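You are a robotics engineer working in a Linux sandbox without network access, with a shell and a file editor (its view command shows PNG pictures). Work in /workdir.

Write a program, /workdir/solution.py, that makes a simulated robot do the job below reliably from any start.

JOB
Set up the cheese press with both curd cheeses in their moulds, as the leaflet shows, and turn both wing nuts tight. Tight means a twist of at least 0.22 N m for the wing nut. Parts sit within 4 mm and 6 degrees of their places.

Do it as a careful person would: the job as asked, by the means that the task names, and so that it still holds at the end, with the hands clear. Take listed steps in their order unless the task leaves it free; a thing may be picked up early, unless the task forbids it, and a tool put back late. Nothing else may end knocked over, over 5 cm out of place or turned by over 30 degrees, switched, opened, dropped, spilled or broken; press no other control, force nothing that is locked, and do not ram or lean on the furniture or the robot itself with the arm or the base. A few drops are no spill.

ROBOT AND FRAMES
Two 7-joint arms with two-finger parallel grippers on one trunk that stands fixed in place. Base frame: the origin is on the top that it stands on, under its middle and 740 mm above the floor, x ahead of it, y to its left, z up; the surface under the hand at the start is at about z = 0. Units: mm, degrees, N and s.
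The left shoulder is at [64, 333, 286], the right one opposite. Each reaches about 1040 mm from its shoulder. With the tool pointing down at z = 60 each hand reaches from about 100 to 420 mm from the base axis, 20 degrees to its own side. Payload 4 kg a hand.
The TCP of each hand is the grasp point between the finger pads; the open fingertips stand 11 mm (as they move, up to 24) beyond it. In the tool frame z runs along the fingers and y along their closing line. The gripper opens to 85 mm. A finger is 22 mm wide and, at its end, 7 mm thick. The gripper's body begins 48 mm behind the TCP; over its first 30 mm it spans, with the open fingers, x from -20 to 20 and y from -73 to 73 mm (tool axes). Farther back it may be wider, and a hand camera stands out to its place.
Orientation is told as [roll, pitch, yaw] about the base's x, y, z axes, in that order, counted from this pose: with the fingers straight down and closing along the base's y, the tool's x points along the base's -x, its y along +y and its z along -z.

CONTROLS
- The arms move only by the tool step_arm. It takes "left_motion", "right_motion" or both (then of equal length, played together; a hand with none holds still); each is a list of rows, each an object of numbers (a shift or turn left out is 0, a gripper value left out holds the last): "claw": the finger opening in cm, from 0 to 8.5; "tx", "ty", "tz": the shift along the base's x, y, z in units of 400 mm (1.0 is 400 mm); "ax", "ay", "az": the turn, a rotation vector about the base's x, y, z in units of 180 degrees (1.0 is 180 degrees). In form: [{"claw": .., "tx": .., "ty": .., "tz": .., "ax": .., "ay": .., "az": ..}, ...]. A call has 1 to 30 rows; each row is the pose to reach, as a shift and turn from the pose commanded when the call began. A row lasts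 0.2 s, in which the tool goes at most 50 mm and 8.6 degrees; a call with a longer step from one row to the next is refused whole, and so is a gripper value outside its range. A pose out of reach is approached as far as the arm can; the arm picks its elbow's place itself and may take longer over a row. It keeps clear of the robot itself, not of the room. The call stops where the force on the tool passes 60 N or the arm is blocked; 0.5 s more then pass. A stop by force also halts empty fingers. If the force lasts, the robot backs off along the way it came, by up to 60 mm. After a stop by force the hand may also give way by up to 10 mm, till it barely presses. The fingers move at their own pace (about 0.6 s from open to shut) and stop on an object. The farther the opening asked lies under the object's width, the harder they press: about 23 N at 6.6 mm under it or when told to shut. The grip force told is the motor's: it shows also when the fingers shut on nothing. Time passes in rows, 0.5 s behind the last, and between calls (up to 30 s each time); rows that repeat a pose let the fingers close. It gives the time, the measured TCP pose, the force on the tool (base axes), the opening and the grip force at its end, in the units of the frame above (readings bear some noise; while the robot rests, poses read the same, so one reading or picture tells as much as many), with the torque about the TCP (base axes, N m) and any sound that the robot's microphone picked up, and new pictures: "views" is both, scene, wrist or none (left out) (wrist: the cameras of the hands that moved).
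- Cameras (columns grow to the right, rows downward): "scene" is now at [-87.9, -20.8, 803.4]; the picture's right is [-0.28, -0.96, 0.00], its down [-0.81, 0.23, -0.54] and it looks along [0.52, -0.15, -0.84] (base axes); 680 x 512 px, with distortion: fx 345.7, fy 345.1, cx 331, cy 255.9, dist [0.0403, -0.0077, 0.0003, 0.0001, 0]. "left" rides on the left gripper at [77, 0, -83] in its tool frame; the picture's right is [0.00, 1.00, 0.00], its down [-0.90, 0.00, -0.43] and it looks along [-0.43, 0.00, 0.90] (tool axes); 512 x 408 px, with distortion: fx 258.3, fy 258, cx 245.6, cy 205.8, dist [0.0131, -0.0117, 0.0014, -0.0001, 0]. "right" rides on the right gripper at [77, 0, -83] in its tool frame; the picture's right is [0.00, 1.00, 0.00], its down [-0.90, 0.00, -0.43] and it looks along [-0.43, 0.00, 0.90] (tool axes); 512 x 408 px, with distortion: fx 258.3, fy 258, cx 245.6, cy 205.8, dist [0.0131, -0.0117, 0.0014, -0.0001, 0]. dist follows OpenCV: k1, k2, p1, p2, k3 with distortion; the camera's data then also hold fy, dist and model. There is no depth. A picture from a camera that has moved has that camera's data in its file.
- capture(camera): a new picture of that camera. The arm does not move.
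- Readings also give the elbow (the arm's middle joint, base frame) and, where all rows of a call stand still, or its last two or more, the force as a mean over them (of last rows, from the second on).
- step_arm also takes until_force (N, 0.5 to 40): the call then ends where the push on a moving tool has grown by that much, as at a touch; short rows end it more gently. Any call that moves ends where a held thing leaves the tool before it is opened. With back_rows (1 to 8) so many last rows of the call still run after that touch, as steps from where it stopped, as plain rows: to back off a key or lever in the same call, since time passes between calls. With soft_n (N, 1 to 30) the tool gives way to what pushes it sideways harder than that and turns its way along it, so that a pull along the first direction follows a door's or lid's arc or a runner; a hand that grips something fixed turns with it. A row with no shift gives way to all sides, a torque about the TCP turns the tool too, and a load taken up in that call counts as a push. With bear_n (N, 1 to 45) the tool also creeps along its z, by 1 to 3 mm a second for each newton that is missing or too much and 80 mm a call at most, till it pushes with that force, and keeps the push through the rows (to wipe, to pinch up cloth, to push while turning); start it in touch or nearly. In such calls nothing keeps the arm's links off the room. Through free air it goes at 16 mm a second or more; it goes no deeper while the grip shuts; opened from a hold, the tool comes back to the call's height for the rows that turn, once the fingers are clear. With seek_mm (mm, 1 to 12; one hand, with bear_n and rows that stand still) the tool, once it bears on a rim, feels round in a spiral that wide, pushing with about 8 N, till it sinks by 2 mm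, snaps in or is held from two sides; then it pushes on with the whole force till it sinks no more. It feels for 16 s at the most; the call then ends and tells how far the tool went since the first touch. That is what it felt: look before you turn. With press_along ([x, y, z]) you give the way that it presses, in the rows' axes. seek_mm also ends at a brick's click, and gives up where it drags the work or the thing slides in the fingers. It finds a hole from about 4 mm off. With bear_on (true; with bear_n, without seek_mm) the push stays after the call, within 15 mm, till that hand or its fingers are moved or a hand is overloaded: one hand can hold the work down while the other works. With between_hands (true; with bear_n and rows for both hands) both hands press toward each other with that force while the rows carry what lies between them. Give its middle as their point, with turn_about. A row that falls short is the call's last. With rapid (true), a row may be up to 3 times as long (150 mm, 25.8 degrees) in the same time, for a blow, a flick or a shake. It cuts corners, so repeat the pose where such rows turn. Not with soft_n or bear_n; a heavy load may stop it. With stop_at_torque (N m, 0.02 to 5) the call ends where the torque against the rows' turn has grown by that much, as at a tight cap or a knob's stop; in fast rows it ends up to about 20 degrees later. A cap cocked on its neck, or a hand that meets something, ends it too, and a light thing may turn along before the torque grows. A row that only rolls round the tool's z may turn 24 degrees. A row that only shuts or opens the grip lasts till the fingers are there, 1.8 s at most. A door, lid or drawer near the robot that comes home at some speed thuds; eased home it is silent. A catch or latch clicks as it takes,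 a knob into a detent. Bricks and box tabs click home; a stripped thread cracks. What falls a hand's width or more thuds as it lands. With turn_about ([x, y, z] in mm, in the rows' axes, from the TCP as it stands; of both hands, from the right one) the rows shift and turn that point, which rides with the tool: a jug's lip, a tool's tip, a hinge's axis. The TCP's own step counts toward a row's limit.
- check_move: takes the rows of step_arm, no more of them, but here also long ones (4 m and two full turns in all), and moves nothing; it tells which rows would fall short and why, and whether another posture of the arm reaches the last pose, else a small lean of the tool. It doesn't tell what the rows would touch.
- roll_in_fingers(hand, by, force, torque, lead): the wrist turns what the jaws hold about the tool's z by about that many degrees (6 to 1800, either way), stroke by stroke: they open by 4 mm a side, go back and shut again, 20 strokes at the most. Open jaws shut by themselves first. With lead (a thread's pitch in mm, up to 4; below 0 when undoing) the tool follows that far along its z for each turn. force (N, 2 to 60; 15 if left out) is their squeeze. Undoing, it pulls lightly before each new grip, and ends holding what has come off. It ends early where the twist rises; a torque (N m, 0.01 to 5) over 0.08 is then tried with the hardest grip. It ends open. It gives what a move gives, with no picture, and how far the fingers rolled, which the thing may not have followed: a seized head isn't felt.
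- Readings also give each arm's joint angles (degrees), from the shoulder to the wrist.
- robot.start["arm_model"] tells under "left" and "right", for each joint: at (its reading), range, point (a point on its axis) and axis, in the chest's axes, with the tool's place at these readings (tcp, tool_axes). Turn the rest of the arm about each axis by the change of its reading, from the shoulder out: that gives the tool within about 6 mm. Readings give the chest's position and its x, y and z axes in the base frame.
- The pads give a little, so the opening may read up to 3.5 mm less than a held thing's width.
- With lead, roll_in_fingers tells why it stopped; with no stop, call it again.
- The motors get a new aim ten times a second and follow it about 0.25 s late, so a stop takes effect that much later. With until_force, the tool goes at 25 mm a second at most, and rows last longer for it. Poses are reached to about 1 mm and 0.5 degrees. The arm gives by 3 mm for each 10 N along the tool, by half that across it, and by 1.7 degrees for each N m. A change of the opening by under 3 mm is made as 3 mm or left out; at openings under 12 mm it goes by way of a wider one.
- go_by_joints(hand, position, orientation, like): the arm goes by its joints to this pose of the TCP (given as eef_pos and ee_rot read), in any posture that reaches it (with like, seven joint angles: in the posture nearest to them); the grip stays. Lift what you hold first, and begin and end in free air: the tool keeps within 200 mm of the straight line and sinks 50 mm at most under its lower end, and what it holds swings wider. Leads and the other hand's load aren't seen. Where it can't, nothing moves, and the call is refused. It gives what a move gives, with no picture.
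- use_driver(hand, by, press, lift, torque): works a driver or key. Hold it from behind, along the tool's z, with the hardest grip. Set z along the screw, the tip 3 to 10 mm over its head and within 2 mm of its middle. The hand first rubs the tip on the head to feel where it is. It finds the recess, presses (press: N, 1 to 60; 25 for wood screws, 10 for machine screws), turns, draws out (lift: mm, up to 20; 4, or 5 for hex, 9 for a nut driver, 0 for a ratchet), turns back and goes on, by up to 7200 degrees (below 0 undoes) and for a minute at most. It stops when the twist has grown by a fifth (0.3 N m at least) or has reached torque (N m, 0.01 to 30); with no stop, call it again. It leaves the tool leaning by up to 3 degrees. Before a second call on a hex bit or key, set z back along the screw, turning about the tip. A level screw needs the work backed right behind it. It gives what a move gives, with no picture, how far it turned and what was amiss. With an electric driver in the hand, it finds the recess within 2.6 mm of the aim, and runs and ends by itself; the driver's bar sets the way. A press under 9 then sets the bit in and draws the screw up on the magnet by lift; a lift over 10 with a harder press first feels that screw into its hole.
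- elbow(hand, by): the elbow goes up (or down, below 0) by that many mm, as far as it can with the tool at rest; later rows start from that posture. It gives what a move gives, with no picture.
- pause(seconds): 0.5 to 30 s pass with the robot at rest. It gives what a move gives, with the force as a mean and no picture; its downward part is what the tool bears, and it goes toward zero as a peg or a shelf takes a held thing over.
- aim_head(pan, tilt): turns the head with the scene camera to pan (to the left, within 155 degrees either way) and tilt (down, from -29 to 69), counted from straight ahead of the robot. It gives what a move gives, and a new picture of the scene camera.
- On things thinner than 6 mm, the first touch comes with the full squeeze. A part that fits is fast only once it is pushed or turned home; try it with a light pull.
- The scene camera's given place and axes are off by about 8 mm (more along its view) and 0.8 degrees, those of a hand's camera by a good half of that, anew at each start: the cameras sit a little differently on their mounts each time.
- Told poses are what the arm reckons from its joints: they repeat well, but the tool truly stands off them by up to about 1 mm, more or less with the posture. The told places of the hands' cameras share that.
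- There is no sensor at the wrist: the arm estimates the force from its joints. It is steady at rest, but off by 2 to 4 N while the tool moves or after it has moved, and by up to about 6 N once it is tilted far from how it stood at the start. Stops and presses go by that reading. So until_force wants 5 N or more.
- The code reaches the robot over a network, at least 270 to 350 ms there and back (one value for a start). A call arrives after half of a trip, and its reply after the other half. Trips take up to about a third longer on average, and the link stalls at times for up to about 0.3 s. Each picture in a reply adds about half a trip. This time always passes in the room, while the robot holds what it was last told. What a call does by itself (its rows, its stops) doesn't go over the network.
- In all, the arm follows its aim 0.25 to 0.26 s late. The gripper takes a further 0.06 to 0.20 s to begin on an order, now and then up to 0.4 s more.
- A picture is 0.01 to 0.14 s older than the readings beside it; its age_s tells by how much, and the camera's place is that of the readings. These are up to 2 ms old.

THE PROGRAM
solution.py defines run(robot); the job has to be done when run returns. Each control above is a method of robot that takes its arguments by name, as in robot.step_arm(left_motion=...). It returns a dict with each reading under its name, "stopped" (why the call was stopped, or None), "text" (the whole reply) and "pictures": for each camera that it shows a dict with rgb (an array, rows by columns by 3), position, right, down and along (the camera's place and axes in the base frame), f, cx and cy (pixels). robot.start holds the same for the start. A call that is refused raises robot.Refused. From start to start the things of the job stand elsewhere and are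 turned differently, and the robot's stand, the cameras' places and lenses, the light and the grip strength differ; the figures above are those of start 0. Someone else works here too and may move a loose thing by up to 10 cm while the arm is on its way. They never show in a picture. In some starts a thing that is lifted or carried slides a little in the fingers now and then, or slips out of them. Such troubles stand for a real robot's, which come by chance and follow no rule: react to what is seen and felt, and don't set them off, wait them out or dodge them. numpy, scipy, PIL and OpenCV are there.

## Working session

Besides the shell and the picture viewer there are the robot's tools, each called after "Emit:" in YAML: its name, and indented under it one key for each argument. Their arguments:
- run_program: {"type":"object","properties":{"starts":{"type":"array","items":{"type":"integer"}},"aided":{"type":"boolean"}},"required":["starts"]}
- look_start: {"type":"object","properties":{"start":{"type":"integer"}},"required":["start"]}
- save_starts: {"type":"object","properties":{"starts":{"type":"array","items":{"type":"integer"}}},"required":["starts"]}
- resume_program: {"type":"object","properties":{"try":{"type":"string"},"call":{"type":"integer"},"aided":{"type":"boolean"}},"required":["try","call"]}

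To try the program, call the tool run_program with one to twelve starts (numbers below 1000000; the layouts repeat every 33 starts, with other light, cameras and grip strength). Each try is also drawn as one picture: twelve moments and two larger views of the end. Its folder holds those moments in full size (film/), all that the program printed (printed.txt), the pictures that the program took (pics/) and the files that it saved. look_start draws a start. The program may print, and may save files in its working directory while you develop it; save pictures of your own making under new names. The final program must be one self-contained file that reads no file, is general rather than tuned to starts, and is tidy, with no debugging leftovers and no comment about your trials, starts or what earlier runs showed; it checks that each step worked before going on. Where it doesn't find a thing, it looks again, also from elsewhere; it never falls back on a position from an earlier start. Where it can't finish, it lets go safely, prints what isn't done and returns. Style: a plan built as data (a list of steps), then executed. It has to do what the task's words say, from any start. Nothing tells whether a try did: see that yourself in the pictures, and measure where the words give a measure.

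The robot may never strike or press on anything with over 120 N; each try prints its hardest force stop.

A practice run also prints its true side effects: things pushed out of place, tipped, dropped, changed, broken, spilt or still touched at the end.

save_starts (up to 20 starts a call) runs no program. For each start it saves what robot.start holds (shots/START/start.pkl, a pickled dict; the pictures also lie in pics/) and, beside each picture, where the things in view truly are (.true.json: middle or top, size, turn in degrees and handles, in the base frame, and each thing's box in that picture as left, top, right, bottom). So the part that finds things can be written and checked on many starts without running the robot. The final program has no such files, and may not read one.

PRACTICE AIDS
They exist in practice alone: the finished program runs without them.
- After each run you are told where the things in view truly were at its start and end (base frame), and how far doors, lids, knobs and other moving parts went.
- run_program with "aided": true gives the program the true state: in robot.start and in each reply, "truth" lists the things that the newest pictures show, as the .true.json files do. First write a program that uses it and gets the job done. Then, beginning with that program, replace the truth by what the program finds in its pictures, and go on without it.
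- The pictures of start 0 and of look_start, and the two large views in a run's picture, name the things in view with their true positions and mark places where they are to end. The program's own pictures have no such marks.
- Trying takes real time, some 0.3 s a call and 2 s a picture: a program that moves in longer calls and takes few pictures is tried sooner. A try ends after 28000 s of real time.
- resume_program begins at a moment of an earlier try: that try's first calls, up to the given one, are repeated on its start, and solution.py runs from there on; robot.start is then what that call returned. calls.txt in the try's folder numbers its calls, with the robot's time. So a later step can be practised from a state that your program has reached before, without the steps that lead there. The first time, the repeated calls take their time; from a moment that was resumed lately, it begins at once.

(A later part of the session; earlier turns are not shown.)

Emit:
run_program:
  starts: [34,47,62]
  aided: true

```text
start 34: the program ran to its end; ended at 3070 s after 465 calls; force stops 0; side effects: none; picture: runs/018_start34/film.png
truly, at the start (base frame, mm): cheese press base middle [497.0, 1.0, 80.0], turned 95.0 degrees; whey tray middle [409.0, 259.0, 9.0], turned -88.0 degrees; wooden press bar middle [234.0, -42.0, 8.0], turned 108.0 degrees; red top bar middle [594.0, -386.0, 6.0], turned 84.0 degrees; cheese mould middle [226.0, 335.0, 24.0], turned 51.0 degrees; curd cheese middle [542.0, -198.0, 17.0], turned -112.0 degrees; wooden follower middle [306.0, 241.0, 14.0], turned 31.0 degrees; press spring middle [459.0, -516.0, 12.0], turned -177.0 degrees; cheese mould middle [566.0, 226.0, 24.0], turned 60.0 degrees; curd cheese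 middle [400.0, -278.0, 27.0], turned -50.0 degrees; wooden follower middle [352.0, 480.0, 14.0], turned -55.0 degrees; press spring middle [430.0, -420.0, 12.0], turned -14.0 degrees; wing nut middle [549.0, 360.0, 9.0], turned -86.0 degrees; wing nut middle [352.0, 54.0, 9.0], turned 25.0 degrees; curd board middle [425.0, -281.0, 5.0], turned -94.0 degrees; cheese press leaflet middle [737.0, -14.0, 133.0], turned -91.0 degrees
truly, at the end (base frame, mm): cheese press base middle [497.0, 1.0, 80.0], turned 95.0 degrees; whey tray middle [497.0, 0.0, 33.0], turned -84.0 degrees; wooden press bar middle [234.0, -42.0, 8.0], turned 108.0 degrees; red top bar middle [594.0, -386.0, 6.0], turned 84.0 degrees; cheese mould middle [226.0, 335.0, 24.0], turned 51.0 degrees; curd cheese middle [542.0, -198.0, 17.0], turned -112.0 degrees; wooden follower middle [306.0, 241.0, 14.0], turned 31.0 degrees; press spring middle [459.0, -516.0, 12.0], turned -177.0 degrees; cheese mould middle [566.0, 226.0, 24.0], turned 60.0 degrees; curd cheese middle [400.0, -278.0, 27.0], turned -50.0 degrees; wooden follower middle [352.0, 480.0, 14.0], turned -55.0 degrees; press spring middle [430.0, -420.0, 12.0], turned -14.0 degrees; wing nut middle [518.0, -40.0, 38.0], turned -170.0 degrees; wing nut middle [446.0, -42.0, 43.0], turned 12.0 degrees
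drill wing nut: the fingers missed the wing nut
drill wing nut: the fingers missed the wing nut
drill wing nut: the fingers missed the wing nut
drill wing nut: no wing nut is to be found
drill wing nut: no wing nut is to be found
drill wing nut: no wing nut is to be found
drill wing nut: no wing nut is to be found
drill wing nut: no wing nut is to be found
drill wing nut: no wing nut is to be found
Not done: drill wing nut; drill wing nut; drill mould; drill mould; drill spring; drill spring

start 47: the program ran to its end; ended at 1109 s after 230 calls; force stops 0; side effects: none; picture: runs/018_start47/film.png
truly, at the start (base frame, mm): cheese press base middle [336.0, -103.0, 80.0], turned 42.0 degrees; whey tray middle [170.0, 120.0, 9.0], turned -48.0 degrees; wooden press bar middle [639.0, -223.0, 8.0], turned 140.0 degrees; red top bar middle [807.0, -154.0, 6.0], turned -40.0 degrees; cheese mould middle [394.0, 136.0, 24.0], turned -155.0 degrees; curd cheese middle [645.0, -382.0, 17.0], turned 148.0 degrees; wooden follower middle [109.0, 9.0, 14.0], turned -154.0 degrees; press spring middle [499.0, -430.0, 12.0], turned -178.0 degrees; cheese mould middle [-67.0, 134.0, 24.0], turned 20.0 degrees; curd cheese middle [382.0, -288.0, 17.0], turned 91.0 degrees; wooden follower middle [306.0, 321.0, 14.0], turned -119.0 degrees; press spring middle [745.0, -205.0, 12.0], turned 9.0 degrees; wing nut middle [266.0, 210.0, 9.0], turned -102.0 degrees; wing nut middle [543.0, 0.0, 9.0], turned -142.0 degrees; cheese press leaflet middle [577.0, 191.0, 133.0], turned -47.0 degrees; curd board middle [541.0, -258.0, 5.0], turned -45.0 degrees
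truly, at the end (base frame, mm): cheese press base middle [336.0, -103.0, 80.0], turned 42.0 degrees; whey tray middle [336.0, -103.0, 33.0], turned -138.0 degrees; wooden press bar middle [639.0, -223.0, 8.0], turned 140.0 degrees; red top bar middle [807.0, -154.0, 6.0], turned -40.0 degrees; cheese mould middle [394.0, 136.0, 24.0], turned -155.0 degrees; curd cheese middle [645.0, -382.0, 17.0], turned 148.0 degrees; wooden follower middle [109.0, 9.0, 14.0], turned -154.0 degrees; press spring middle [499.0, -430.0, 12.0], turned -178.0 degrees; cheese mould middle [-67.0, 134.0, 24.0], turned 20.0 degrees; curd cheese middle [382.0, -288.0, 17.0], turned 91.0 degrees; wooden follower middle [306.0, 321.0, 14.0], turned -119.0 degrees; press spring middle [745.0, -205.0, 12.0], turned 9.0 degrees; wing nut middle [188.0, -195.0, 9.0], turned 4.0 degrees; wing nut middle [245.0, -159.0, 33.0], turned -9.0 degrees
drill wing nut: the left arm was stopped: stopped in row 6 (left hand): the held thing left the tool; the commanded pose is now the measured one
drill wing nut: no hand can take the wing nut as it lies
drill wing nut: the left arm was stopped: stopped in row 3 (left hand): the held thing left the tool; the commanded pose is now the measured one
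drill wing nut: no hand can take the wing nut as it lies
drill wing nut: no hand can take the wing nut as it lies
drill wing nut: no hand can take the wing nut as it lies
drill wing nut: no hand can take the wing nut as it lies
Not done: drill wing nut; drill wing nut; drill wing nut; drill mould; drill mould; drill spring; drill spring

start 62: the program ran to its end; ended at 759 s after 159 calls; force stops 0; side effects: none; picture: runs/018_start62/film.png
truly, at the start (base frame, mm): cheese press base middle [338.0, 149.0, 80.0], turned -51.0 degrees; whey tray middle [448.0, 311.0, 9.0], turned 147.0 degrees; wooden press bar middle [250.0, -205.0, 8.0], turned 35.0 degrees; red top bar middle [230.0, -370.0, 6.0], turned 56.0 degrees; cheese mould middle [724.0, 120.0, 24.0], turned -170.0 degrees; curd cheese middle [408.0, -91.0, 17.0], turned -49.0 degrees; wooden follower middle [592.0, 321.0, 14.0], turned -37.0 degrees; press spring middle [226.0, -6.0, 12.0], turned 166.0 degrees; cheese mould middle [592.0, 153.0, 24.0], turned -3.0 degrees; curd cheese middle [212.0, -99.0, 27.0], turned -103.0 degrees; wooden follower middle [765.0, 286.0, 14.0], turned -62.0 degrees; press spring middle [166.0, 42.0, 12.0], turned -158.0 degrees; wing nut middle [479.0, -6.0, 9.0], turned 85.0 degrees; wing nut middle [566.0, 459.0, 9.0], turned -49.0 degrees; cheese press leaflet middle [570.0, -181.0, 133.0], turned -142.0 degrees; curd board middle [153.0, -110.0, 5.0], turned -140.0 degrees
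truly, at the end (base frame, mm): cheese press base middle [338.0, 149.0, 80.0], turned -51.0 degrees; whey tray middle [338.0, 150.0, 33.0], turned 129.0 degrees; wooden press bar middle [250.0, -205.0, 8.0], turned 35.0 degrees; red top bar middle [230.0, -370.0, 6.0], turned 56.0 degrees; cheese mould middle [724.0, 120.0, 24.0], turned -170.0 degrees; curd cheese middle [408.0, -91.0, 17.0], turned -49.0 degrees; wooden follower middle [592.0, 321.0, 14.0], turned -37.0 degrees; press spring middle [226.0, -6.0, 12.0], turned 166.0 degrees; cheese mould middle [592.0, 153.0, 24.0], turned -3.0 degrees; curd cheese middle [212.0, -99.0, 27.0], turned -103.0 degrees; wooden follower middle [765.0, 286.0, 14.0], turned -62.0 degrees; press spring middle [166.0, 42.0, 12.0], turned -158.0 degrees; wing nut middle [461.0, 28.0, 9.0], turned 74.0 degrees; wing nut middle [466.0, 55.0, 9.0], turned -132.0 degrees
drill wing nut: no hand can take the wing nut as it lies
drill wing nut: no hand can take the wing nut as it lies
drill wing nut: no hand can take the wing nut as it lies
drill wing nut: no hand can take the wing nut as it lies
Not done: drill wing nut; drill wing nut; drill wing nut; drill wing nut; drill mould; drill mould; drill spring; drill spring
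```

```bash
cd /workdir/runs; for s in 34 47 62; do echo == $s; grep 'DROP\| stray\|truly \[\|RESCUE\|adopted\|TROUBLE\|closed' 018_start$s/trace.txt | grep -v flung | sed 's/  */ /g; s/wing nut/nut/g; s/drill nut//' | cut -c1-110 | awk '$1>200 && $1<1500' | grep -v 'stray nut 0.[012]'; done
```

```text
== 34
211 closed 17.90 26.40
218 DROP nut [492. -82.43 199.36] 0.17
292 stray nut 0.69 [519.23 -41.2 37.61] 6.32
292 truly [519. -41. 38.] 5 error [ 0.23 -0.2 -0.39]
292 RESCUE nut left 10.62 45 11.22 0.00 [336.3 -56.82]
321 closed 50.40 27.00
323 TROUBLE  the fingers missed the nut
376 stray nut 0.60 [519.39 -41.21 36.58] 5.89
376 truly [519. -40. 38.] 5 error [ 0.39 -1.21 -1.42]
376 RESCUE nut left 11.15 45 10.98 0.00 [336.3 -56.82]
411 closed 50.10 26.20
413 TROUBLE  the fingers missed the nut
466 stray nut 0.61 [519.45 -40.09 36.18] 5.28
466 truly [519. -40. 38.] 4 error [ 0.45 -0.09 -1.82]
466 RESCUE nut left 10.63 45 3.84 0.00 [336.3 -56.82]
492 closed 49.60 27.20
494 TROUBLE  the fingers missed the nut
546 stray nut 0.63 [518.55 -39.72 36.85] 4.92
634 stray nut 0.63 [518.75 -39.92 36.43] 3.71
719 stray nut 0.30 [246.17 -54.71 8.7 ] 90.00
738 stray nut 0.31 [230.44 -4.87 8.7 ] 90.00
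795 stray nut 0.63 [518.63 -39.8 35.94] 3.23
951 TROUBLE  no nut is to be found
985 closed 17.90 26.60
990 DROP nut [415.79 -6.64 137.6 ] 0.02
1039 stray nut 0.69 [370.54 34.99 8.5 ] 0.00
1039 truly [370. 35. 9.] 0 error [ 0.54 -0.01 -0.5 ]
1039 adopted None
1055 closed 17.90 26.80
1060 DROP nut [433.8 -22.33 142.8 ] 0.09
1108 stray nut 0.72 [376.76 33.8 8.5 ] 0.00
1108 truly [377. 34. 9.] 0 error [-0.24 -0.2 -0.5 ]
1108 adopted None
1123 closed 17.90 27.00
1129 DROP nut [490.3 -80.84 197.3 ] 0.17
1207 stray nut 0.33 [451.96 -41.37 39.68] 119.37
== 47
202 closed 2.70 28.20
243 closed 17.90 33.00
250 DROP nut [ 248.62 -151.14 199.62] 0.17
332 stray nut 0.86 [ 188.62 -194.89 8.5 ] 0.00
332 truly [ 188. -195. 9.] 0 error [ 0.62 0.11 -0.5 ]
332 adopted None
385 closed 17.90 33.00
387 TROUBLE  the left arm was stopped: stopped in row 6 (left hand): the held thing left the tool; the command
429 stray nut 0.73 [540.63 1.05 8.5 ] 0.00
429 truly [541. 1. 9.] 0 error [-0.37 0.05 -0.5 ]
429 adopted None
451 closed 17.90 32.90
458 DROP nut [ 312.99 -142.32 202.51] 0.24
508 stray nut 0.69 [347.98 -71.65 37.04] 6.33
508 truly [347. -72. 37.] 3 error [0.98 0.35 0.04]
508 TROUBLE  no hand can take the nut as it lies
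571 stray nut 0.69 [346.98 -72.04 38.94] 8.79
571 truly [347. -72. 37.] 3 error [-0.02 -0.04 1.94]
571 RESCUE nut left 11.88 45 7.55 0.00 [251.81 26.19]
595 closed 46.40 32.50
654 stray nut 0.82 [251.58 27.21 8.5 ] 0.00
654 truly [251. 27. 9.] 0 error [ 0.58 0.21 -0.5 ]
654 adopted None
671 closed 17.90 32.60
675 TROUBLE  the left arm was stopped: stopped in row 3 (left hand): the held thing left the tool; the command
720 stray nut 0.79 [225.59 54. 8.5 ] 0.00
720 truly [226. 54. 9.] 0 error [-0.41 0. -0.5 ]
720 adopted None
738 closed 17.90 32.30
744 DROP nut [ 248.58 -150.81 199.6 ] 0.06
824 stray nut 0.77 [ 246.08 -158.72 32.77] 16.37
824 truly [ 245. -159. 33.] 0 error [ 1.08 0.28 -0.23]
824 TROUBLE  no hand can take the nut as it lies
855 stray nut 0.30 [ 240.03 -157.03 8.7 ] 90.00
913 stray nut 0.89 [ 244.61 -158.83 32.95] 3.45
913 truly [ 245. -159. 33.] 0 error [-0.39 0.17 -0.05]
913 TROUBLE  no hand can take the nut as it lies
945 stray nut 0.33 [ 247.04 -154.25 8.7 ] 90.00
997 stray nut 0.89 [ 244.54 -159. 32.94] 3.97
997 truly [ 245. -159. 33.] 0 error [-0.46 0. -0.06]
997 TROUBLE  no hand can take the nut as it lies
1031 stray nut 0.30 [ 247.22 -155.43 7.92] 135.00
1082 stray nut 0.87 [ 245.38 -159.39 32.78] 3.29
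1082 truly [ 245. -159. 33.] 0 error [ 0.38 -0.39 -0.22]
1082 TROUBLE  no hand can take the nut as it lies
== 62
256 closed 2.80 17.30
293 closed 18.00 21.60
299 DROP nut [430.64 71.71 191.34] 0.26
367 stray nut 0.72 [459.49 28.57 8.5 ] 0.00
367 truly [460. 28. 9.] 0 error [-0.51 0.57 -0.5 ]
367 adopted None
400 closed 18.00 21.30
406 DROP nut [503.03 192.23 171.42] 0.14
446 stray nut 0.74 [530.5 246.78 8.5 ] 0.00
446 truly [531. 247. 9.] 0 error [-0.5 -0.22 -0.5 ]
446 adopted None
464 closed 18.00 21.60
470 DROP nut [420.83 57.43 199.4 ] 0.20
540 stray nut 0.49 [464.3 56.03 10.34] 111.27
540 truly [466. 55. 9.] 90 error [-1.7 1.03 1.34]
540 TROUBLE  no hand can take the nut as it lies
603 stray nut 0.50 [465.24 55.77 8.65] 94.11
603 truly [466. 55. 9.] 90 error [-0.76 0.77 -0.35]
603 TROUBLE  no hand can take the nut as it lies
666 stray nut 0.49 [465.12 56.01 8.56] 92.87
666 truly [466. 55. 9.] 90 error [-0.88 1.01 -0.44]
666 TROUBLE  no hand can take the nut as it lies
736 stray nut 0.53 [465.37 55.7 8.32] 90.72
736 truly [466. 55. 9.] 90 error [-0.63 0.7 -0.68]
736 TROUBLE  no hand can take the nut as it lies
```

```bash
cd /workdir; wc -l src/*.py; cat src/a_geometry.py src/b_parts.py
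```

```text
   208 src/a_geometry.py
   275 src/b_parts.py
   332 src/c_vision.py
    98 src/c_x_fallen.py
   147 src/d_arm.py
   257 src/e_motion.py
   237 src/f_scene.py
   766 src/g_job.py
    52 src/h_plan.py
  2372 total
"""Set up a cheese press as its leaflet shows and turn both wing nuts tight.

Every part is found in the pictures, measured again from close by before it is
gripped, measured in the fingers, set into its place under force guard and
checked there.  Lengths are in mm, angles in degrees, poses are 4 x 4 matrices.
"""
from dataclasses import dataclass, replace
from functools import cached_property, lru_cache
from itertools import product
from operator import itemgetter

import cv2
import numpy as np
from scipy import ndimage
from scipy.optimize import least_squares
from scipy.sparse.csgraph import dijkstra
from scipy.spatial.transform import Rotation

first = itemgetter(0)


class Trouble(Exception):
    """Something did not go as planned."""


# ------------------------------------------------------------------ poses

def shift(x=0.0, y=0.0, z=0.0):
    pose = np.eye(4)
    pose[:3, 3] = x, y, z
    return pose


def turn(x=0.0, y=0.0, z=0.0):
    """The turn by a rotation vector."""
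    pose = np.eye(4)
    pose[:3, :3] = Rotation.from_rotvec([x, y, z], degrees=True).as_matrix()
    return pose


def flat(x, y, yaw=0.0, z=0.0):
    return shift(x, y, z) @ turn(z=yaw)


def inverse(pose):
    return np.linalg.inv(pose)


def carry(pose, points):
    return points @ pose[:3, :3].T + pose[:3, 3]


def nudged(pose, change):
    """The pose shifted and turned about its own origin, along the outer axes."""
    result = turn(*change[3:]) @ pose
    result[:3, 3] = pose[:3, 3] + change[:3]
    return result


def difference(start, end):
    """The change that nudges one pose into another."""
    spin = Rotation.from_matrix(end[:3, :3] @ start[:3, :3].T).as_rotvec(degrees=True)
    return np.r_[end[:3, 3] - start[:3, 3], spin]


def length(vectors):
    return np.sqrt(np.sum(np.square(vectors), axis=-1))


def unit(vectors):
    return vectors / np.maximum(length(vectors), 1e-9)[..., None]


def yaw_of(pose):
    return np.degrees(np.arctan2(pose[1, 0], pose[0, 0]))


def lean_of(pose):
    """The angle between the pose's z axis and the vertical, either way up."""
    return np.degrees(np.arccos(min(1.0, abs(pose[2, 2]))))


def apart(one, another):
    """The level distance of two poses."""
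    return length(one[:2, 3] - another[:2, 3])


@dataclass
class Area:
    """A rectangle on the table."""
    frame: np.ndarray
    xs: tuple
    ys: tuple

    def grid(self, step):
        xs, ys = np.meshgrid(np.arange(*self.xs, step), np.arange(*self.ys, step))
        return carry(self.frame, np.c_[xs.ravel(), ys.ravel(), np.zeros(xs.size)])


# ------------------------------------------------------------------ solids

class Solid:
    """A block, or a cylinder along z that may have a bore, centred on `place`."""

    def __init__(self, half, place, is_round=False, bore=0.0):
        self.half, self.place = np.array(half, float), place
        self.is_round, self.bore = is_round, bore
        self.girth = np.linalg.norm(self.half)

    @cached_property
    def back(self):
        return inverse(self.place)

    def moved(self, pose):
        return Solid(self.half, pose @ self.place, self.is_round, self.bore)

    def distance(self, points):
        """Signed distance of points from the surface."""
        local = np.abs(carry(self.back, points))
        if self.is_round:
            radial = np.hypot(local[..., 0], local[..., 1])
            side = radial - self.half[0]
            if self.bore:
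                side = np.maximum(side, self.bore - radial)
            beyond = np.stack([side, local[..., 2] - self.half[2]], -1)
        else:
            beyond = local - self.half
        return length(np.maximum(beyond, 0)) + np.minimum(beyond.max(-1), 0)

    def hides(self, points, eye, skin=0.7):
        """Whether the solid, less a thin skin, stands between the points and the eye."""
        start = carry(self.back, points)
        way = carry(self.back, eye) - start
        way = np.where(np.abs(way) < 1e-9, 1e-9, way)
        half = np.maximum(self.half - skin, 0.05)
        near, far = (-half - start) / way, (half - start) / way
        enter = np.maximum(np.minimum(near, far).max(-1), 0)
        leave = np.minimum(np.maximum(near, far).min(-1), 1)
        if not self.is_round:
            return enter < leave

        def within(radius):
            square = np.sum(way[:, :2] ** 2, -1)
            middle = -np.sum(start[:, :2] * way[:, :2], -1) / square
            spread = middle ** 2 - (np.sum(start[:, :2] ** 2, -1) - radius ** 2) / square
            spread = np.sqrt(np.maximum(spread, 0))
            return middle - spread, middle + spread

        front, rear = within(half[0])
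        enter, leave = np.maximum(enter, front), np.minimum(leave, rear)
        if not self.bore:
            return enter < leave
        front, rear = within(self.bore + skin)
        return (enter < leave) & ((enter < front) | (rear < leave))

    def skin(self, spacing):
        """Points spread over the surface."""
        def steps(half):
            return np.linspace(-half, half, int(np.ceil(2 * half / spacing)) + 1)

        if self.is_round:
            radius = self.half[0]
            angles = np.linspace(0, 2 * np.pi, 4 * max(2, round(1.6 * radius / spacing)), endpoint=False)
            local = np.array([(radius * np.cos(a), radius * np.sin(a), z)
                              for a in angles for z in steps(self.half[2])])
        else:
            local = np.array(list(product(*map(steps, self.half))))
            local = local[(np.abs(local) > self.half - 1e-6).any(1)]
        return carry(self.place, local)


def block(xs, ys, zs, pose=None):
    low, high = np.sort([xs, ys, zs]).T
    place = shift(*(low + high) / 2)
    return Solid((high - low) / 2, place if pose is None else pose @ place)


def slab(long, wide, z0, z1):
    return block((-long / 2, long / 2), (-wide / 2, wide / 2), (z0, z1))


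def disc(radius, z0, z1, x=0.0, y=0.0, bore=0.0):
    return Solid((radius, radius, (z1 - z0) / 2), shift(x, y, (z0 + z1) / 2), True, bore)


def along(start, end):
    """The pose midway between two points whose z axis runs through both."""
    start, end = np.asarray(start, float), np.asarray(end, float)
    place = shift(*(start + end) / 2)
    place[:3, :3] = Rotation.align_vectors([end - start], [[0, 0, 1]])[0].as_matrix()
    return place


def rod(start, end, radius):
    return Solid((radius, radius, length(np.subtract(end, start)) / 2), along(start, end), True)


def clearance(points, radii, solids, enough=40.0):
    """For each set of spheres (sets, spheres, 3), its least distance from the solids."""
    least = np.full(len(points), float(enough))
    radii = np.broadcast_to(radii, points.shape[1:2])
    low, high = points.min(0) - radii[:, None], points.max(0) + radii[:, None]
    for solid in solids:
        centre, reach = solid.place[:3, 3], np.abs(solid.place[:3, :3]) @ solid.half + enough
        near = ((low < centre + reach) & (high > centre - reach)).all(1)
        if near.any():
            least = np.minimum(least, (solid.distance(points[:, near]) - radii[near]).min(1))
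    return least


# ------------------------------------------------------------------ the parts

SLAB_TOP, POST_TOP, POST_SPAN, RING_SPAN = 22.0, 161.0, 102.0, 40.0
SIDES = (-1, 1)
PINS = [(a * x, b * y) for x, y in ((87.6, 25), (55, 49.6)) for a in SIDES for b in SIDES]
LEAFLET_FACE = shift(0, -96, 4) @ turn(x=60)

SOLIDS = {
    "base": [slab(270, 140, 0, SLAB_TOP)]
    + [disc(4, SLAB_TOP, POST_TOP, s * POST_SPAN) for s in SIDES]
    + [disc(3.6, SLAB_TOP, 32, x, y) for x, y in PINS],
    "tray": [slab(164, 88, 0, 3)]
    + [block((-78, 78), (s * 41.3, s * 44), (0, 18)) for s in SIDES]
    + [block((s * 79.3, s * 82), (-40, 40), (0, 18)) for s in SIDES]
    + [disc(34, 3, 8.6, s * RING_SPAN, bore=31.3) for s in SIDES],
    "mould": [disc(30, 0, 48, bore=27.8), disc(29, 0, 4)],
    "cheese": [disc(25.2, 1, 31.5), disc(23.2, 0, 34)],
    "follower": [disc(25.8, 0, 11), disc(13.8, 10, 28)],
    "wooden bar": [slab(244, 34, 0, 16)],
    "spring": [disc(10, 0, 24, bore=7.5)],
    "red bar": [slab(244, 28, 0, 12)],
    "wing nut": [disc(8.7, 0, 11, bore=4)]
    + [block((s * x0, s * x1), (-2.3, 2.3), zs) for s in SIDES for x0, x1, zs in ((8, 16, (4, 13)), (16, 22, (7, 17)))],
    "board": [slab(170, 80, 0, 10)],
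    "leaflet": [block((-210, 210), (0, 302), (-8, 0), LEAFLET_FACE), block((-210, 210), (-80, 97), (0, 8))],
}


def strokes(*corners, spacing=3.0):
    """A line through the corners, cut into short pieces."""
    pieces = []
    for start, end in zip(corners, corners[1:]):
        points = np.linspace(start, end, int(np.ceil(length(np.subtract(end, start)) / spacing)) + 1)
        pieces.append(np.stack([points[:-1], points[1:]], 1))
    return np.vstack(pieces)


def ring(radius, z, x=0.0, y=0.0):
    count = max(14, int(2.1 * radius))
    angles = np.linspace(0, 2 * np.pi, count + 1)
    points = np.c_[np.cos(angles), np.sin(angles), 0 * angles] * radius / np.cos(np.pi / count) + (x, y, z)
    return np.stack([points[:-1], points[1:]], 1)


def border(long, wide, z, corner=2.0):
    """The four sides of a level rectangle, without its corners."""
    x, y = long / 2, wide / 2
    return np.vstack([strokes((corner - x, s * y, z), (x - corner, s * y, z), spacing=4) for s in SIDES]
                     + [strokes((s * x, corner - y, z), (s * x, y - corner, z)) for s in SIDES])


WING = np.array([(9, 0, 11.4), (18.2, 0, 17.4), (22.8, 0, 14.9), (22.8, 0, 9.8), (18.5, 0, 5.2), (9, 0, 2.6)])
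EDGES = {
    "base": [border(269.2, 139, 22.2), border(270, 140, 0)] + [ring(3.05, 160.6, s * POST_SPAN) for s in SIDES],
    "tray": [border(163.2, 87.2, 17.7, 8), border(158.6, 82.6, 17.7, 8), border(164, 87, 0, 8)]
    + [ring(radius, 8.6, s * RING_SPAN) for s in SIDES for radius in (34, 31.3)],
    "mould": [ring(30, 48), ring(27.8, 48), ring(29.7, 0), ring(27.8, 4)],
    "cheese": [ring(23.15, 33.8), ring(25.4, 31), ring(24.7, 0)],
    "follower": [ring(25.6, 0.8), ring(25.3, 11), ring(13.3, 27.8)],
    "wooden bar": [border(244, 34, 15.7), border(244, 34, 0)] + [ring(4.85, 15.7, s * POST_SPAN) for s in SIDES],
    "spring": [ring(9.6, z) for z in (0.4, 6, 12, 18, 23.6)] + [ring(7.7, z) for z in (0.2, 23.8)],
    "red bar": [border(244, 28, 11.6), border(244, 28.4, 0)] + [ring(4.85, 11.6, s * POST_SPAN) for s in SIDES],
    "wing nut": [ring(radius, z) for radius in (8.6, 3.95) for z in (0, 10.8)]
    + [strokes(*WING * (s, 1, 1) + (0, 2.25 * t, 0)) for s in SIDES for t in SIDES],
    "board": [border(170, 80, 10), border(170, 80, 0)],
    "leaflet": [carry(LEAFLET_FACE @ shift(y=150), border(420, 300, 0))[::2]],
}
FLANKS = {
    "base": [(3.9, 24, 158, s * POST_SPAN, 0) for s in SIDES] + [(3.6, 23, 28, x, y) for x, y in PINS],
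    "mould": [(30.1, 0, 48, 0, 0)],
    "cheese": [(25.5, 3, 31, 0, 0)],
    "follower": [(25.8, 0, 10, 0, 0), (13.9, 11, 27, 0, 0)],
    "spring": [(9.8, 0, 23, 0, 0)],
    "wing nut": [(8.6, 0, 10, 0, 0)],
}


def edges_of(kind, eye):
    """The sharp edges of a part, and the flanks of its cylinders as seen from the eye."""
    edges = list(EDGES[kind])
    for radius, z0, z1, x, y in FLANKS.get(kind, ()):
        distance = np.hypot(eye[0] - x, eye[1] - y)
        if distance > radius:
            for angle in np.arctan2(eye[1] - y, eye[0] - x) + np.arccos(radius / distance) * np.array(SIDES):
                foot = np.array([x + radius * np.cos(angle), y + radius * np.sin(angle), 0])
                edges.append(strokes(foot + (0, 0, z0), foot + (0, 0, z1)))
    return np.vstack(edges)


ANY_TURN, HALF_TURNS = tuple(range(0, 360, 15)), (0, 180)
ROUND, BARS = ("mould", "cheese", "follower", "spring"), ("wooden bar", "red bar")
EITHER_WAY_UP = ("cheese", "spring", *BARS)


@dataclass(frozen=True)
class Looks:
    """How a kind of thing is picked out in a picture."""
    count: int
    colour: tuple       # brightness, redness and yellowness against the table; None: grey and rich in edges
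    face: tuple         # length, width and height of the face that shows it; no length: a disc
    hint: float = 0.25  # the least likeness of that face over its surroundings
    match: float = 0.45  # the least agreement of its outline with the picture


LOOKS = {
    "leaflet": Looks(1, (1.45, 0.0, 0.01), (420, 300, 0), 0.2, 0.45),
    "base": Looks(1, (1.55, 0.0, 0.0), (270, 140, 22), 0.25, 0.5),
    "board": Looks(1, (0.56, 0.33, 0.2), (170, 80, 10), 0.25, 0.43),
    "tray": Looks(1, (0.72, -0.35, -0.56), (164, 88, 10)),
    "wooden bar": Looks(1, (1.15, 0.24, 0.3), (244, 34, 14), 0.25, 0.58),
    "red bar": Looks(1, (0.8, 1.1, 0.02), (244, 28, 10), 0.25, 0.55),
    "cheese": Looks(2, (1.7, 0.04, 0.24), (0, 50, 34), 0.25, 0.38),
    "follower": Looks(2, (1.1, 0.24, 0.3), (0, 52, 14)),
    "mould": Looks(2, None, (0, 66, 40), 0.13, 0.5),
    "wing nut": Looks(2, (0.67, 0.22, 0.46), (0, 20, 9), 0.25, 0.32),
    "spring": Looks(2, None, (0, 22, 15), 0.28, 0.3),
}
SEARCH_ORDER = (("leaflet",), ("base",), ("board", "tray", "wooden bar", "red bar"), ("cheese", "follower"),
                ("mould", "wing nut"), ("spring",))


@dataclass(frozen=True)
class Tumble:
    """How a kind of part may lie after a fall; it is tilted about its x axis, sloped about y, and then turned."""
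    match: float        # the least evidence for it in close pictures
    tipping: float      # the tilt from which it is sure to fall upright
    lying: tuple        # the tilts at which it rests on a level top
    tilts: tuple        # those that it may have where it leans on something
    slopes: tuple = (0,)
    turns: tuple = range(0, 360, 20)
    alike: tuple = ()   # the kinds that it could be mistaken for


TUMBLES = {
    "tray": Tumble(0.5, 15, (0,), (-12, 0, 12), (0,), range(0, 180, 8)),
    "mould": Tumble(0.5, 38, (0, 90, 180), range(0, 181, 20), alike=("leaflet", "spring")),
    "cheese": Tumble(0.55, 38, (0, 90), range(0, 91, 18), alike=("leaflet",)),
    "follower": Tumble(0.55, 50, (0, 90, 124.5, 180), range(0, 181, 20), alike=("leaflet", "wooden bar")),
    "wooden bar": Tumble(0.5, 57, (0, 90), range(0, 180, 45), range(-36, 37, 9), (-6, 0, 6), ("follower",)),
    "spring": Tumble(0.42, 25, (0, 90), range(0, 91, 22), alike=("leaflet", "mould")),
    "red bar": Tumble(0.5, 57, (0, 90), range(0, 180, 45), range(-36, 37, 9), (-6, 0, 6)),
    "wing nut": Tumble(0.4, 32, (0, 90, 135), range(0, 181, 30), (-25, 0, 25), alike=("leaflet", "follower")),
}


@dataclass(frozen=True)
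class Grip:
    """A way for the fingers to take a kind of part."""
    width: float                # of the part between the pads
    asked: float                # the opening asked for; the smaller, the harder the squeeze
    tips: float                 # height of the fingertips over the part's foot
    spot: tuple = (0, 0, 0)     # where on the part they close, and how they are turned
    toll: float = 0.0           # how much less it is liked than the best one
    firm: bool = True           # whether it will do for setting the part into the press
    play: float = 18.0          # how much wider than the part the fingers come down


BAR_SPOTS = (((-15, 0, 0), 0), ((-60, 0, 0), 3), ((55, 0, 0), 3))
GRIPS = {
    "tray": [Grip(2.7, 0, 6, (0, s * 42.6, 0)) for s in SIDES]
    + [Grip(2.7, 0, 6, (s * 80.6, 0, 90), 3, False) for s in SIDES],
    "mould": [Grip(60, 55.5, 25)],
    "cheese": [Grip(51, 48.3, 15)],
    "follower": [Grip(28, 20, 13.5)],
    "wooden bar": [Grip(34, 20, 3, *spot) for spot in BAR_SPOTS],
    "spring": [Grip(20, 14.5, 5)],
    "red bar": [Grip(28, 14, 2.5, *spot) for spot in BAR_SPOTS],
    "wing nut": [Grip(17.4, 0, 2.5, (0, 0, yaw), abs(yaw) / 12) for yaw in (0, 20, -20)]
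    + [Grip(45, 30, 7, (0, 0, 90 + yaw), 1 + abs(yaw) / 12, False) for yaw in (0, 15, -15)],
}


def diameters(width, asked, *heights):
    return [(width, asked, flat(0, 0, yaw, height)) for yaw in range(0, 180, 20) for height in heights]


def faces(width, asked, places=(0,)):
    return [(width, asked, shift(x, 0, width / 2) @ turn(x=90)) for x in places]


BAR_PLACES = (0, -45, 45, -80, 80)
PINCHES = {     # for a part that lies anyhow: its width, the opening asked, and the pads' middle with y as their line
    "tray": [(2.7, 0, shift(x, s * 42.6, 15)) for s in SIDES for x in (0, -40, 40)]
    + [(2.7, 0, flat(s * 80.6, 0, 90, 15)) for s in SIDES],
    "mould": diameters(60, 55.5, 24, 36) + faces(48, 43),
    "cheese": diameters(51, 48.3, 17, 10, 24) + faces(34, 31.3),
    "follower": diameters(51.6, 44, 6) + diameters(28, 20, 20),
    "wooden bar": [(34, 20, shift(x, 0, 10)) for x in BAR_PLACES] + faces(16, 5, BAR_PLACES),
    "spring": diameters(20, 14.5, 12, 7, 17) + faces(24, 18),
    "red bar": [(28, 14, shift(x, 0, 8)) for x in BAR_PLACES] + faces(12, 0, BAR_PLACES),
    "wing nut": [(17.4, 0, shift(z=6)), (45, 0, flat(0, 0, 90, 12.3))] + faces(13, 0),
}


@dataclass(eq=False)
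class Thing:
    kind: str
    pose: np.ndarray
    range: float = np.inf   # from how far it was last measured
    sure: bool = True       # whether a picture has shown it beyond doubt

    @property
    def solids(self):
        return [solid.moved(self.pose) for solid in SOLIDS[self.kind]]

    @property
    def skin(self):
        return carry(self.pose, part_skin(self.kind))

    def overlaps(self, another):
        """Whether both cannot lie there; a cheese may lie on the board."""
        if {self.kind, another.kind} == {"board", "cheese"}:
            return False
        return any(footprint(one.kind).moved(one.pose).distance(two.skin).min() < -5
                   for one, two in ((self, another), (another, self))) or length(centre_of(self) - centre_of(another)) < 12


def solids_of(things):
    return [solid for thing in things for solid in thing.solids]


@lru_cache(maxsize=None)
def part_skin(kind, spacing=11):
    return np.vstack([solid.skin(spacing) for solid in SOLIDS[kind]])


@lru_cache(maxsize=None)
def height_of(kind):
    return part_skin(kind)[:, 2].max()


@lru_cache(maxsize=None)
def footprint(kind):
    """An upright solid that stands where a thing covers the table."""
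    long, wide = 2 * np.abs(part_skin(kind)[:, :2]).max(0)
    return disc(long / 2, -10, 60) if kind in ROUND else slab(long, wide, -10, 60)


def centre_of(thing):
    return carry(thing.pose, np.array([0, 0, height_of(thing.kind) / 2]))


def resting(kind, spin):
    """The pose of a part that is turned about its middle and rests on the table."""
    pose = spin @ shift(z=-height_of(kind) / 2)
    return shift(z=-carry(pose, part_skin(kind, 5))[:, 2].min()) @ pose


def squared(kind, pose):
    """Of the poses in which a part looks the same, one that is the right way up and has its y axis level."""
    if kind in EITHER_WAY_UP and pose[2, 2] < 0:
        pose = pose @ shift(z=height_of(kind)) @ turn(x=180)
    return pose @ turn(z=np.degrees(np.arctan2(pose[2, 1], pose[2, 0]))) if kind in ROUND else pose


def misfit(thing, pose):
    """How far any point of a thing is from where it would be at a pose."""
    return length(thing.skin - Thing(thing.kind, pose).skin).max()


def unsupported(thing, others):
    """How much speaks against a cheese's pose: it lies on the table, on the board, or on the board's edge."""
    if thing.kind != "cheese":
        return 0.0
    boards = [near for near in others if near.kind == "board"]
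    gap = min((footprint("board").moved(board.pose).distance(centre_of(thing)) for board in boards), default=np.inf)
    fits = -3 < gap < 28 if lean_of(thing.pose) > 5 else gap < 4 if thing.pose[2, 3] > 5 else gap > 20
    return 0.0 if fits else 0.3 if any(board.sure for board in boards) else 0.17


def trusted(things):
    """Those that count when another thing is measured."""
    return [thing for thing in things if thing.sure or thing.kind == "board"]
```

```bash
cd /workdir; cat src/f_scene.py
```

```text
# ------------------------------------------------------------------ what is known of the table

@dataclass(frozen=True)
class Seat:
    """Where a kind of part belongs in the press."""
    host: str           # the part that guides it there
    span: float         # its distance from the middle of the press
    height: float       # of its foot over the table
    entry: float        # the height at which its foot meets the guide
    look: tuple         # from where it is lined up: behind the seat, aside of it and over the entry


SEATS = {
    "tray": Seat("base", 0, 24, 34, (0, 0, 55)),
    "mould": Seat("tray", RING_SPAN, 28, 42, (0, 0, 45)),
    "cheese": Seat("mould", RING_SPAN, 32, 76, (0, 0, 45)),
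    "follower": Seat("mould", RING_SPAN, 66, 76, (0, 0, 45)),
    "wooden bar": Seat("base", 0, 93.5, POST_TOP, (0, 55, 12)),
    "spring": Seat("base", POST_SPAN, 109.5, POST_TOP, (12, 22, 12)),
    "red bar": Seat("base", 0, 133.5, POST_TOP, (0, 50, 12)),
    "wing nut": Seat("base", POST_SPAN, 153.5, POST_TOP, (12, 20, 12)),
}
NUT_HOME, THREAD_PITCH = 146.0, 1.25


def sides_of(kind):
    return SIDES if SEATS[kind].span else (0,)


class Scene:
    """The things on the table: those that lie loose, those of the press by kind and side, and one that is astray.

    A stray part may lie anyhow; till it is measured, its pose only tells where it was last.
    """

    def __init__(self):
        self.loose, self.press, self.stray, self.walls = [], {}, None, []
        self.area = Area(np.eye(4), (50, 1000), (-700, 700))
        self.ground = Area(np.eye(4), (50, 600), (-350, 350)).grid(40)
        self.lost, self.refuted = {}, []

    @property
    def base(self):
        return self.press["base", 0]

    def things(self, *without):
        measured = [self.stray] if self.stray and self.stray.range < np.inf else []
        return [thing for thing in (*self.press.values(), *self.loose, *measured) if thing not in without]

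    def loose_ones(self, kind):
        """The loose things of a kind; doubtful ones only if there is no other."""
        things = [thing for thing in self.loose if thing.kind == kind]
        return [thing for thing in things if thing.sure] or things

    def host(self, kind, side):
        return self.press.get((SEATS[kind].host, side)) or self.press[SEATS[kind].host, 0]

    def seat(self, kind, side):
        seat, host = SEATS[kind], self.host(kind, side)
        pose = host.pose if host.kind == "mould" else host.pose @ shift(side * seat.span)
        return flat(*pose[:2, 3], yaw_of(pose), seat.height)

    def free_seats(self, kind):
        return {side: self.seat(kind, side) for side in sides_of(kind) if (kind, side) not in self.press}

    def set_leaflet(self, leaflet):
        """The leaflet stands before the wall, and everything else lies in front of it or beside it."""
        self.walls = [block((-1000, 1000), (120, 300), (0, 900), leaflet.pose)]
        self.area = Area(leaflet.pose, (-650, 650), (-640, 120))
        ground = self.area.grid(40)
        self.ground = ground[footprint("leaflet").moved(leaflet.pose).distance(ground) > 10]

    def move_press(self, move):
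        for part in self.press.values():
            part.pose = move @ part.pose

    def lose(self, thing):
        self.loose.remove(thing)
        if thing.sure:
            self.lost[thing.kind] = thing.pose[:3, 3]
        else:
            self.refuted.append(thing)

    def mislay(self, kind, pose):
        self.stray = Thing(kind, flat(*pose[:2, 3], yaw_of(pose)))

    def unseat(self, kind, side):
        self.mislay(kind, self.press.pop((kind, side)).pose)

    def overlook(self, view):
        """Find the leaflet and the base in a picture of the whole table; tells whether both are known."""
        view.balance(self.ground)
        if not self.loose:
            self.loose = [sheet for sheet in find(view, ["leaflet"], [], self.area) if is_printed(view, sheet)][:1]
        if self.loose:
            self.loose[0].sure = True
            self.set_leaflet(self.loose[0])
            self.press = {("base", 0): Thing("base", base.pose) for base in find(view, ["base"], self.loose, self.area)[:1]}
        return bool(self.press)

    def sight(self, view, thing, reach):
        """Measure a loose thing afresh; tells whether it is about where it was thought to be."""
        others = trusted(self.things(thing))
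        guesses = [thing.pose, *attitudes(thing, view.eye)]
        match, pose = fit(view, thing.kind, guesses, others, reach, 12 if thing.kind == "wing nut" else 3)
        trace("  sight", thing.kind, match, difference(thing.pose, pose)[:3], lean_of(pose))
        if match < 0.85 * LOOKS[thing.kind].match:
            return False
        seen = judged(view, thing.kind, pose, match)
        thing.pose, thing.range, thing.sure = pose, seen.range, thing.sure or seen.sure
        return True

    def survey(self, view, held=None):
        """Check the loose things that a picture shows well, and seek in it those that are missing."""
        view.balance(self.ground, solids_of(self.things()))
        for thing in list(self.loose):
            distance = length(thing.pose[:3, 3] - view.eye)
            if (thing.kind != "leaflet" and distance < max(0.9 * thing.range, 300)
                    and Outline(view, thing, self.things(thing)).share > 0.6 and not self.sight(view, thing, 9)):
                self.lose(thing)
        kinds = [kind for kind in self.missing(held) if not self.stray or kind != self.stray.kind]
        found = [thing for thing in find(view, kinds, self.things(), self.area)
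                 if thing.sure or not any(thing.kind == old.kind and thing.overlaps(old) for old in self.refuted)]
        self.loose = [old for old in self.loose if not any(thing.overlaps(old) for thing in found)] + found
        self.loose = [thing for thing in self.loose if thing.sure or thing.kind in self.missing(held)]

    def missing(self, held=None):
        kinds = [thing.kind for thing in self.things() + [held] if thing and thing.sure]
        return [kind for kind, looks in LOOKS.items() if kinds.count(kind) < looks.count]

    def doubt(self, part):
        """How much speaks against a part's lying there: each time that it was sought there in vain."""
        return 0.1 * sum(old.kind == part.kind and length(centre_of(old) - centre_of(part)) < 20 for old in self.refuted)

    def guess_stray(self, view):
        """The poses that a picture from afar suggests for the stray part, the likeliest first."""
        kind, known = self.stray.kind, self.things(self.stray)
        hints = hints_of_fallen(view, kind, known, self.area, self.stray.pose[:3, 3])
        hints = hints[:3 + min(4, sum(old.kind == kind for old in self.refuted))]
        if view.shows(centre_of(self.stray)[None], solids_of(known))[0]:
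            hints.append(self.stray)
        fits = [FallenFit([view], hint, known, 10 + LOOKS[kind].face[1] / 4).best() for hint in hints]
        fits = sorted(((merit - self.doubt(part), part) for merit, part in fits), key=first, reverse=True)
        trace("  guesses", [np.r_[merit, centre_of(part), lean_of(part.pose)] for merit, part in fits])
        return [part for merit, part in fits[:2] if merit > 0.85 * TUMBLES[kind].match]

    def measure_stray(self, views):
        """Fit the stray part to close pictures of it; tells whether they show it."""
        guess, known = self.stray, self.things(self.stray)
        for view in views:
            view.balance(self.ground, solids_of(known))
            view.discount(known)
        merit, part = FallenFit(views, guess, known, 16).best()
        trace("  stray", part.kind, merit, centre_of(part), np.degrees(np.arccos(np.clip(part.pose[2, 2], -1, 1))))
        if merit - self.doubt(part) < TUMBLES[part.kind].match:
            self.refuted.append(guess)
            return False
        self.stray = part
        return True

    def adopt_stray(self):
        """Count the stray part among those of the press or the loose ones, if it lies as they do; gives its side if any."""
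        part, kind = self.stray, self.stray.kind
        upright = flat(*part.pose[:2, 3], yaw_of(part.pose))
        for side, seat in self.free_seats(kind).items():
            seat = flat(*seat[:2, 3], yaw_of(upright), seat[2, 3]) if side else facing(kind, seat, upright)
            if misfit(part, seat) < (11 if SEATS[kind].span == POST_SPAN else 5.5):
                self.press[kind, side], self.stray = Thing(kind, seat), None
                return side
        if misfit(part, upright) < 3:
            self.loose, self.stray = self.loose + [replace(part, pose=upright)], None
        return None

    def sight_press(self, view, host=None):
        """Measure the press, then the part that is to guide the next one; tells whether it is there."""
        base, others = self.base, self.things(self.base)
        outline, moves = Outline(view, base, others), []
        poses = spread_out(base.pose, 7, 1, (-1, 0, 1))
        for start in (base.pose, poses[outline.match(poses).argmax()]):
            pose = refine(view, [Thing("base", start)], others, (2, 2, 0.5, 0.02, 0.02, 1)) @ start
            moves.append((outline.match(pose) - 0.06 * len(moves), pose @ inverse(base.pose)))
        match, move = max(moves, key=first)
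        trace("  press", match, outline.share, difference(base.pose, move @ base.pose))
        if match < 0.5:
            return False
        self.move_press(move)
        if host not in (None, base):
            host.pose = refine(view, [host], self.things(host), (1, 1, 0.1, 0.01, 0.01, 0.5)) @ host.pose
        return True

    def sight_seated(self, view, part):
        """Measure a part of the press; tells whether it is where it belongs, by its outline and by its colour."""
        others, kind = self.things(part), part.kind
        pose = refine(view, [part], others, (2, 2, 1, 0.5, 0.5, 0.01 if kind in ROUND else 1), reaches=(5, 3, 2)) @ part.pose
        match, face = Outline(view, part, others).match(pose), view.project(carry(pose, probes(kind)[0]))
        view.balance(self.ground, solids_of(others))
        colour, cheesy = (view.sample(view.likeness(name).astype(np.float32), face).mean() for name in (kind, "cheese"))
        trace("  seated", kind, match, colour, difference(part.pose, pose), cheesy)
        if (match < 0.6 * LOOKS[kind].match or apart(pose, part.pose) > 3.5
                or kind in ("cheese", "follower", *BARS) and colour < max(0.15, cheesy)):
            return False
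        part.pose = flat(*pose[:2, 3], yaw_of(pose), SEATS[kind].height)
        return True

    def seek_press(self, view):
        """Find the press where it may have been moved to."""
        def agreement(move):
            parts = [Thing(part.kind, move @ part.pose) for part in self.press.values()]
            outlines = [Outline(view, part, [near for near in parts if near is not part]) for part in parts]
            counts = [len(outline.points) for outline in outlines]
            return np.dot([outline.match(outline.thing.pose) for outline in outlines], counts) / (sum(counts) + 80)

        moves = [fit(view, "base", [guess], trusted(self.loose), 27)[1] @ inverse(self.base.pose)
                 for guess in spread_out(self.base.pose, 100, 50)]
        match, move = max(((agreement(move), move) for move in moves), key=first)
        trace("  seek press", match, difference(self.base.pose, move @ self.base.pose))
        if match > 0.3:
            self.move_press(move)


def sight_held(view, part, grasp):
    """Measure how a part sits in the fingers, down which it may have slid; tells how well the picture shows it there."""
    taken = view.tool @ inverse(grasp.taken)
    part.pose = shift(z=-grasp.slide) @ taken
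    pinch = view.tool @ shift(z=tip_reach(grasp.grip.width) - 6)
    outline, slides, options = Outline(view, part), grasp.slide + np.arange(0, 10.1, 0.5), []
    spread = (0.6, 0.6, 0.8, 0.3, 0.3, 0.01) if part.kind in ROUND else (1, 1, 1, 1, 1, 1)
    for slide in (grasp.slide, slides[outline.match(np.array([shift(z=-slide) @ taken for slide in slides])).argmax()]):
        pose = shift(z=-slide) @ taken
        pose = refine(view, [Thing(part.kind, pose)], [], spread, pinch, (5, 3, 2, 1.5)) @ pose
        options.append((outline.match(pose) - 0.07 * len(options), slide, pose))
    match, grasp.slide, part.pose = max(options, key=first)
    trace("  held", part.kind, [option[0] for option in options], grasp.slide, difference(inverse(grasp.taken), inverse(view.tool) @ part.pose))
    grasp.pose = inverse(part.pose) @ view.tool
    return match
```

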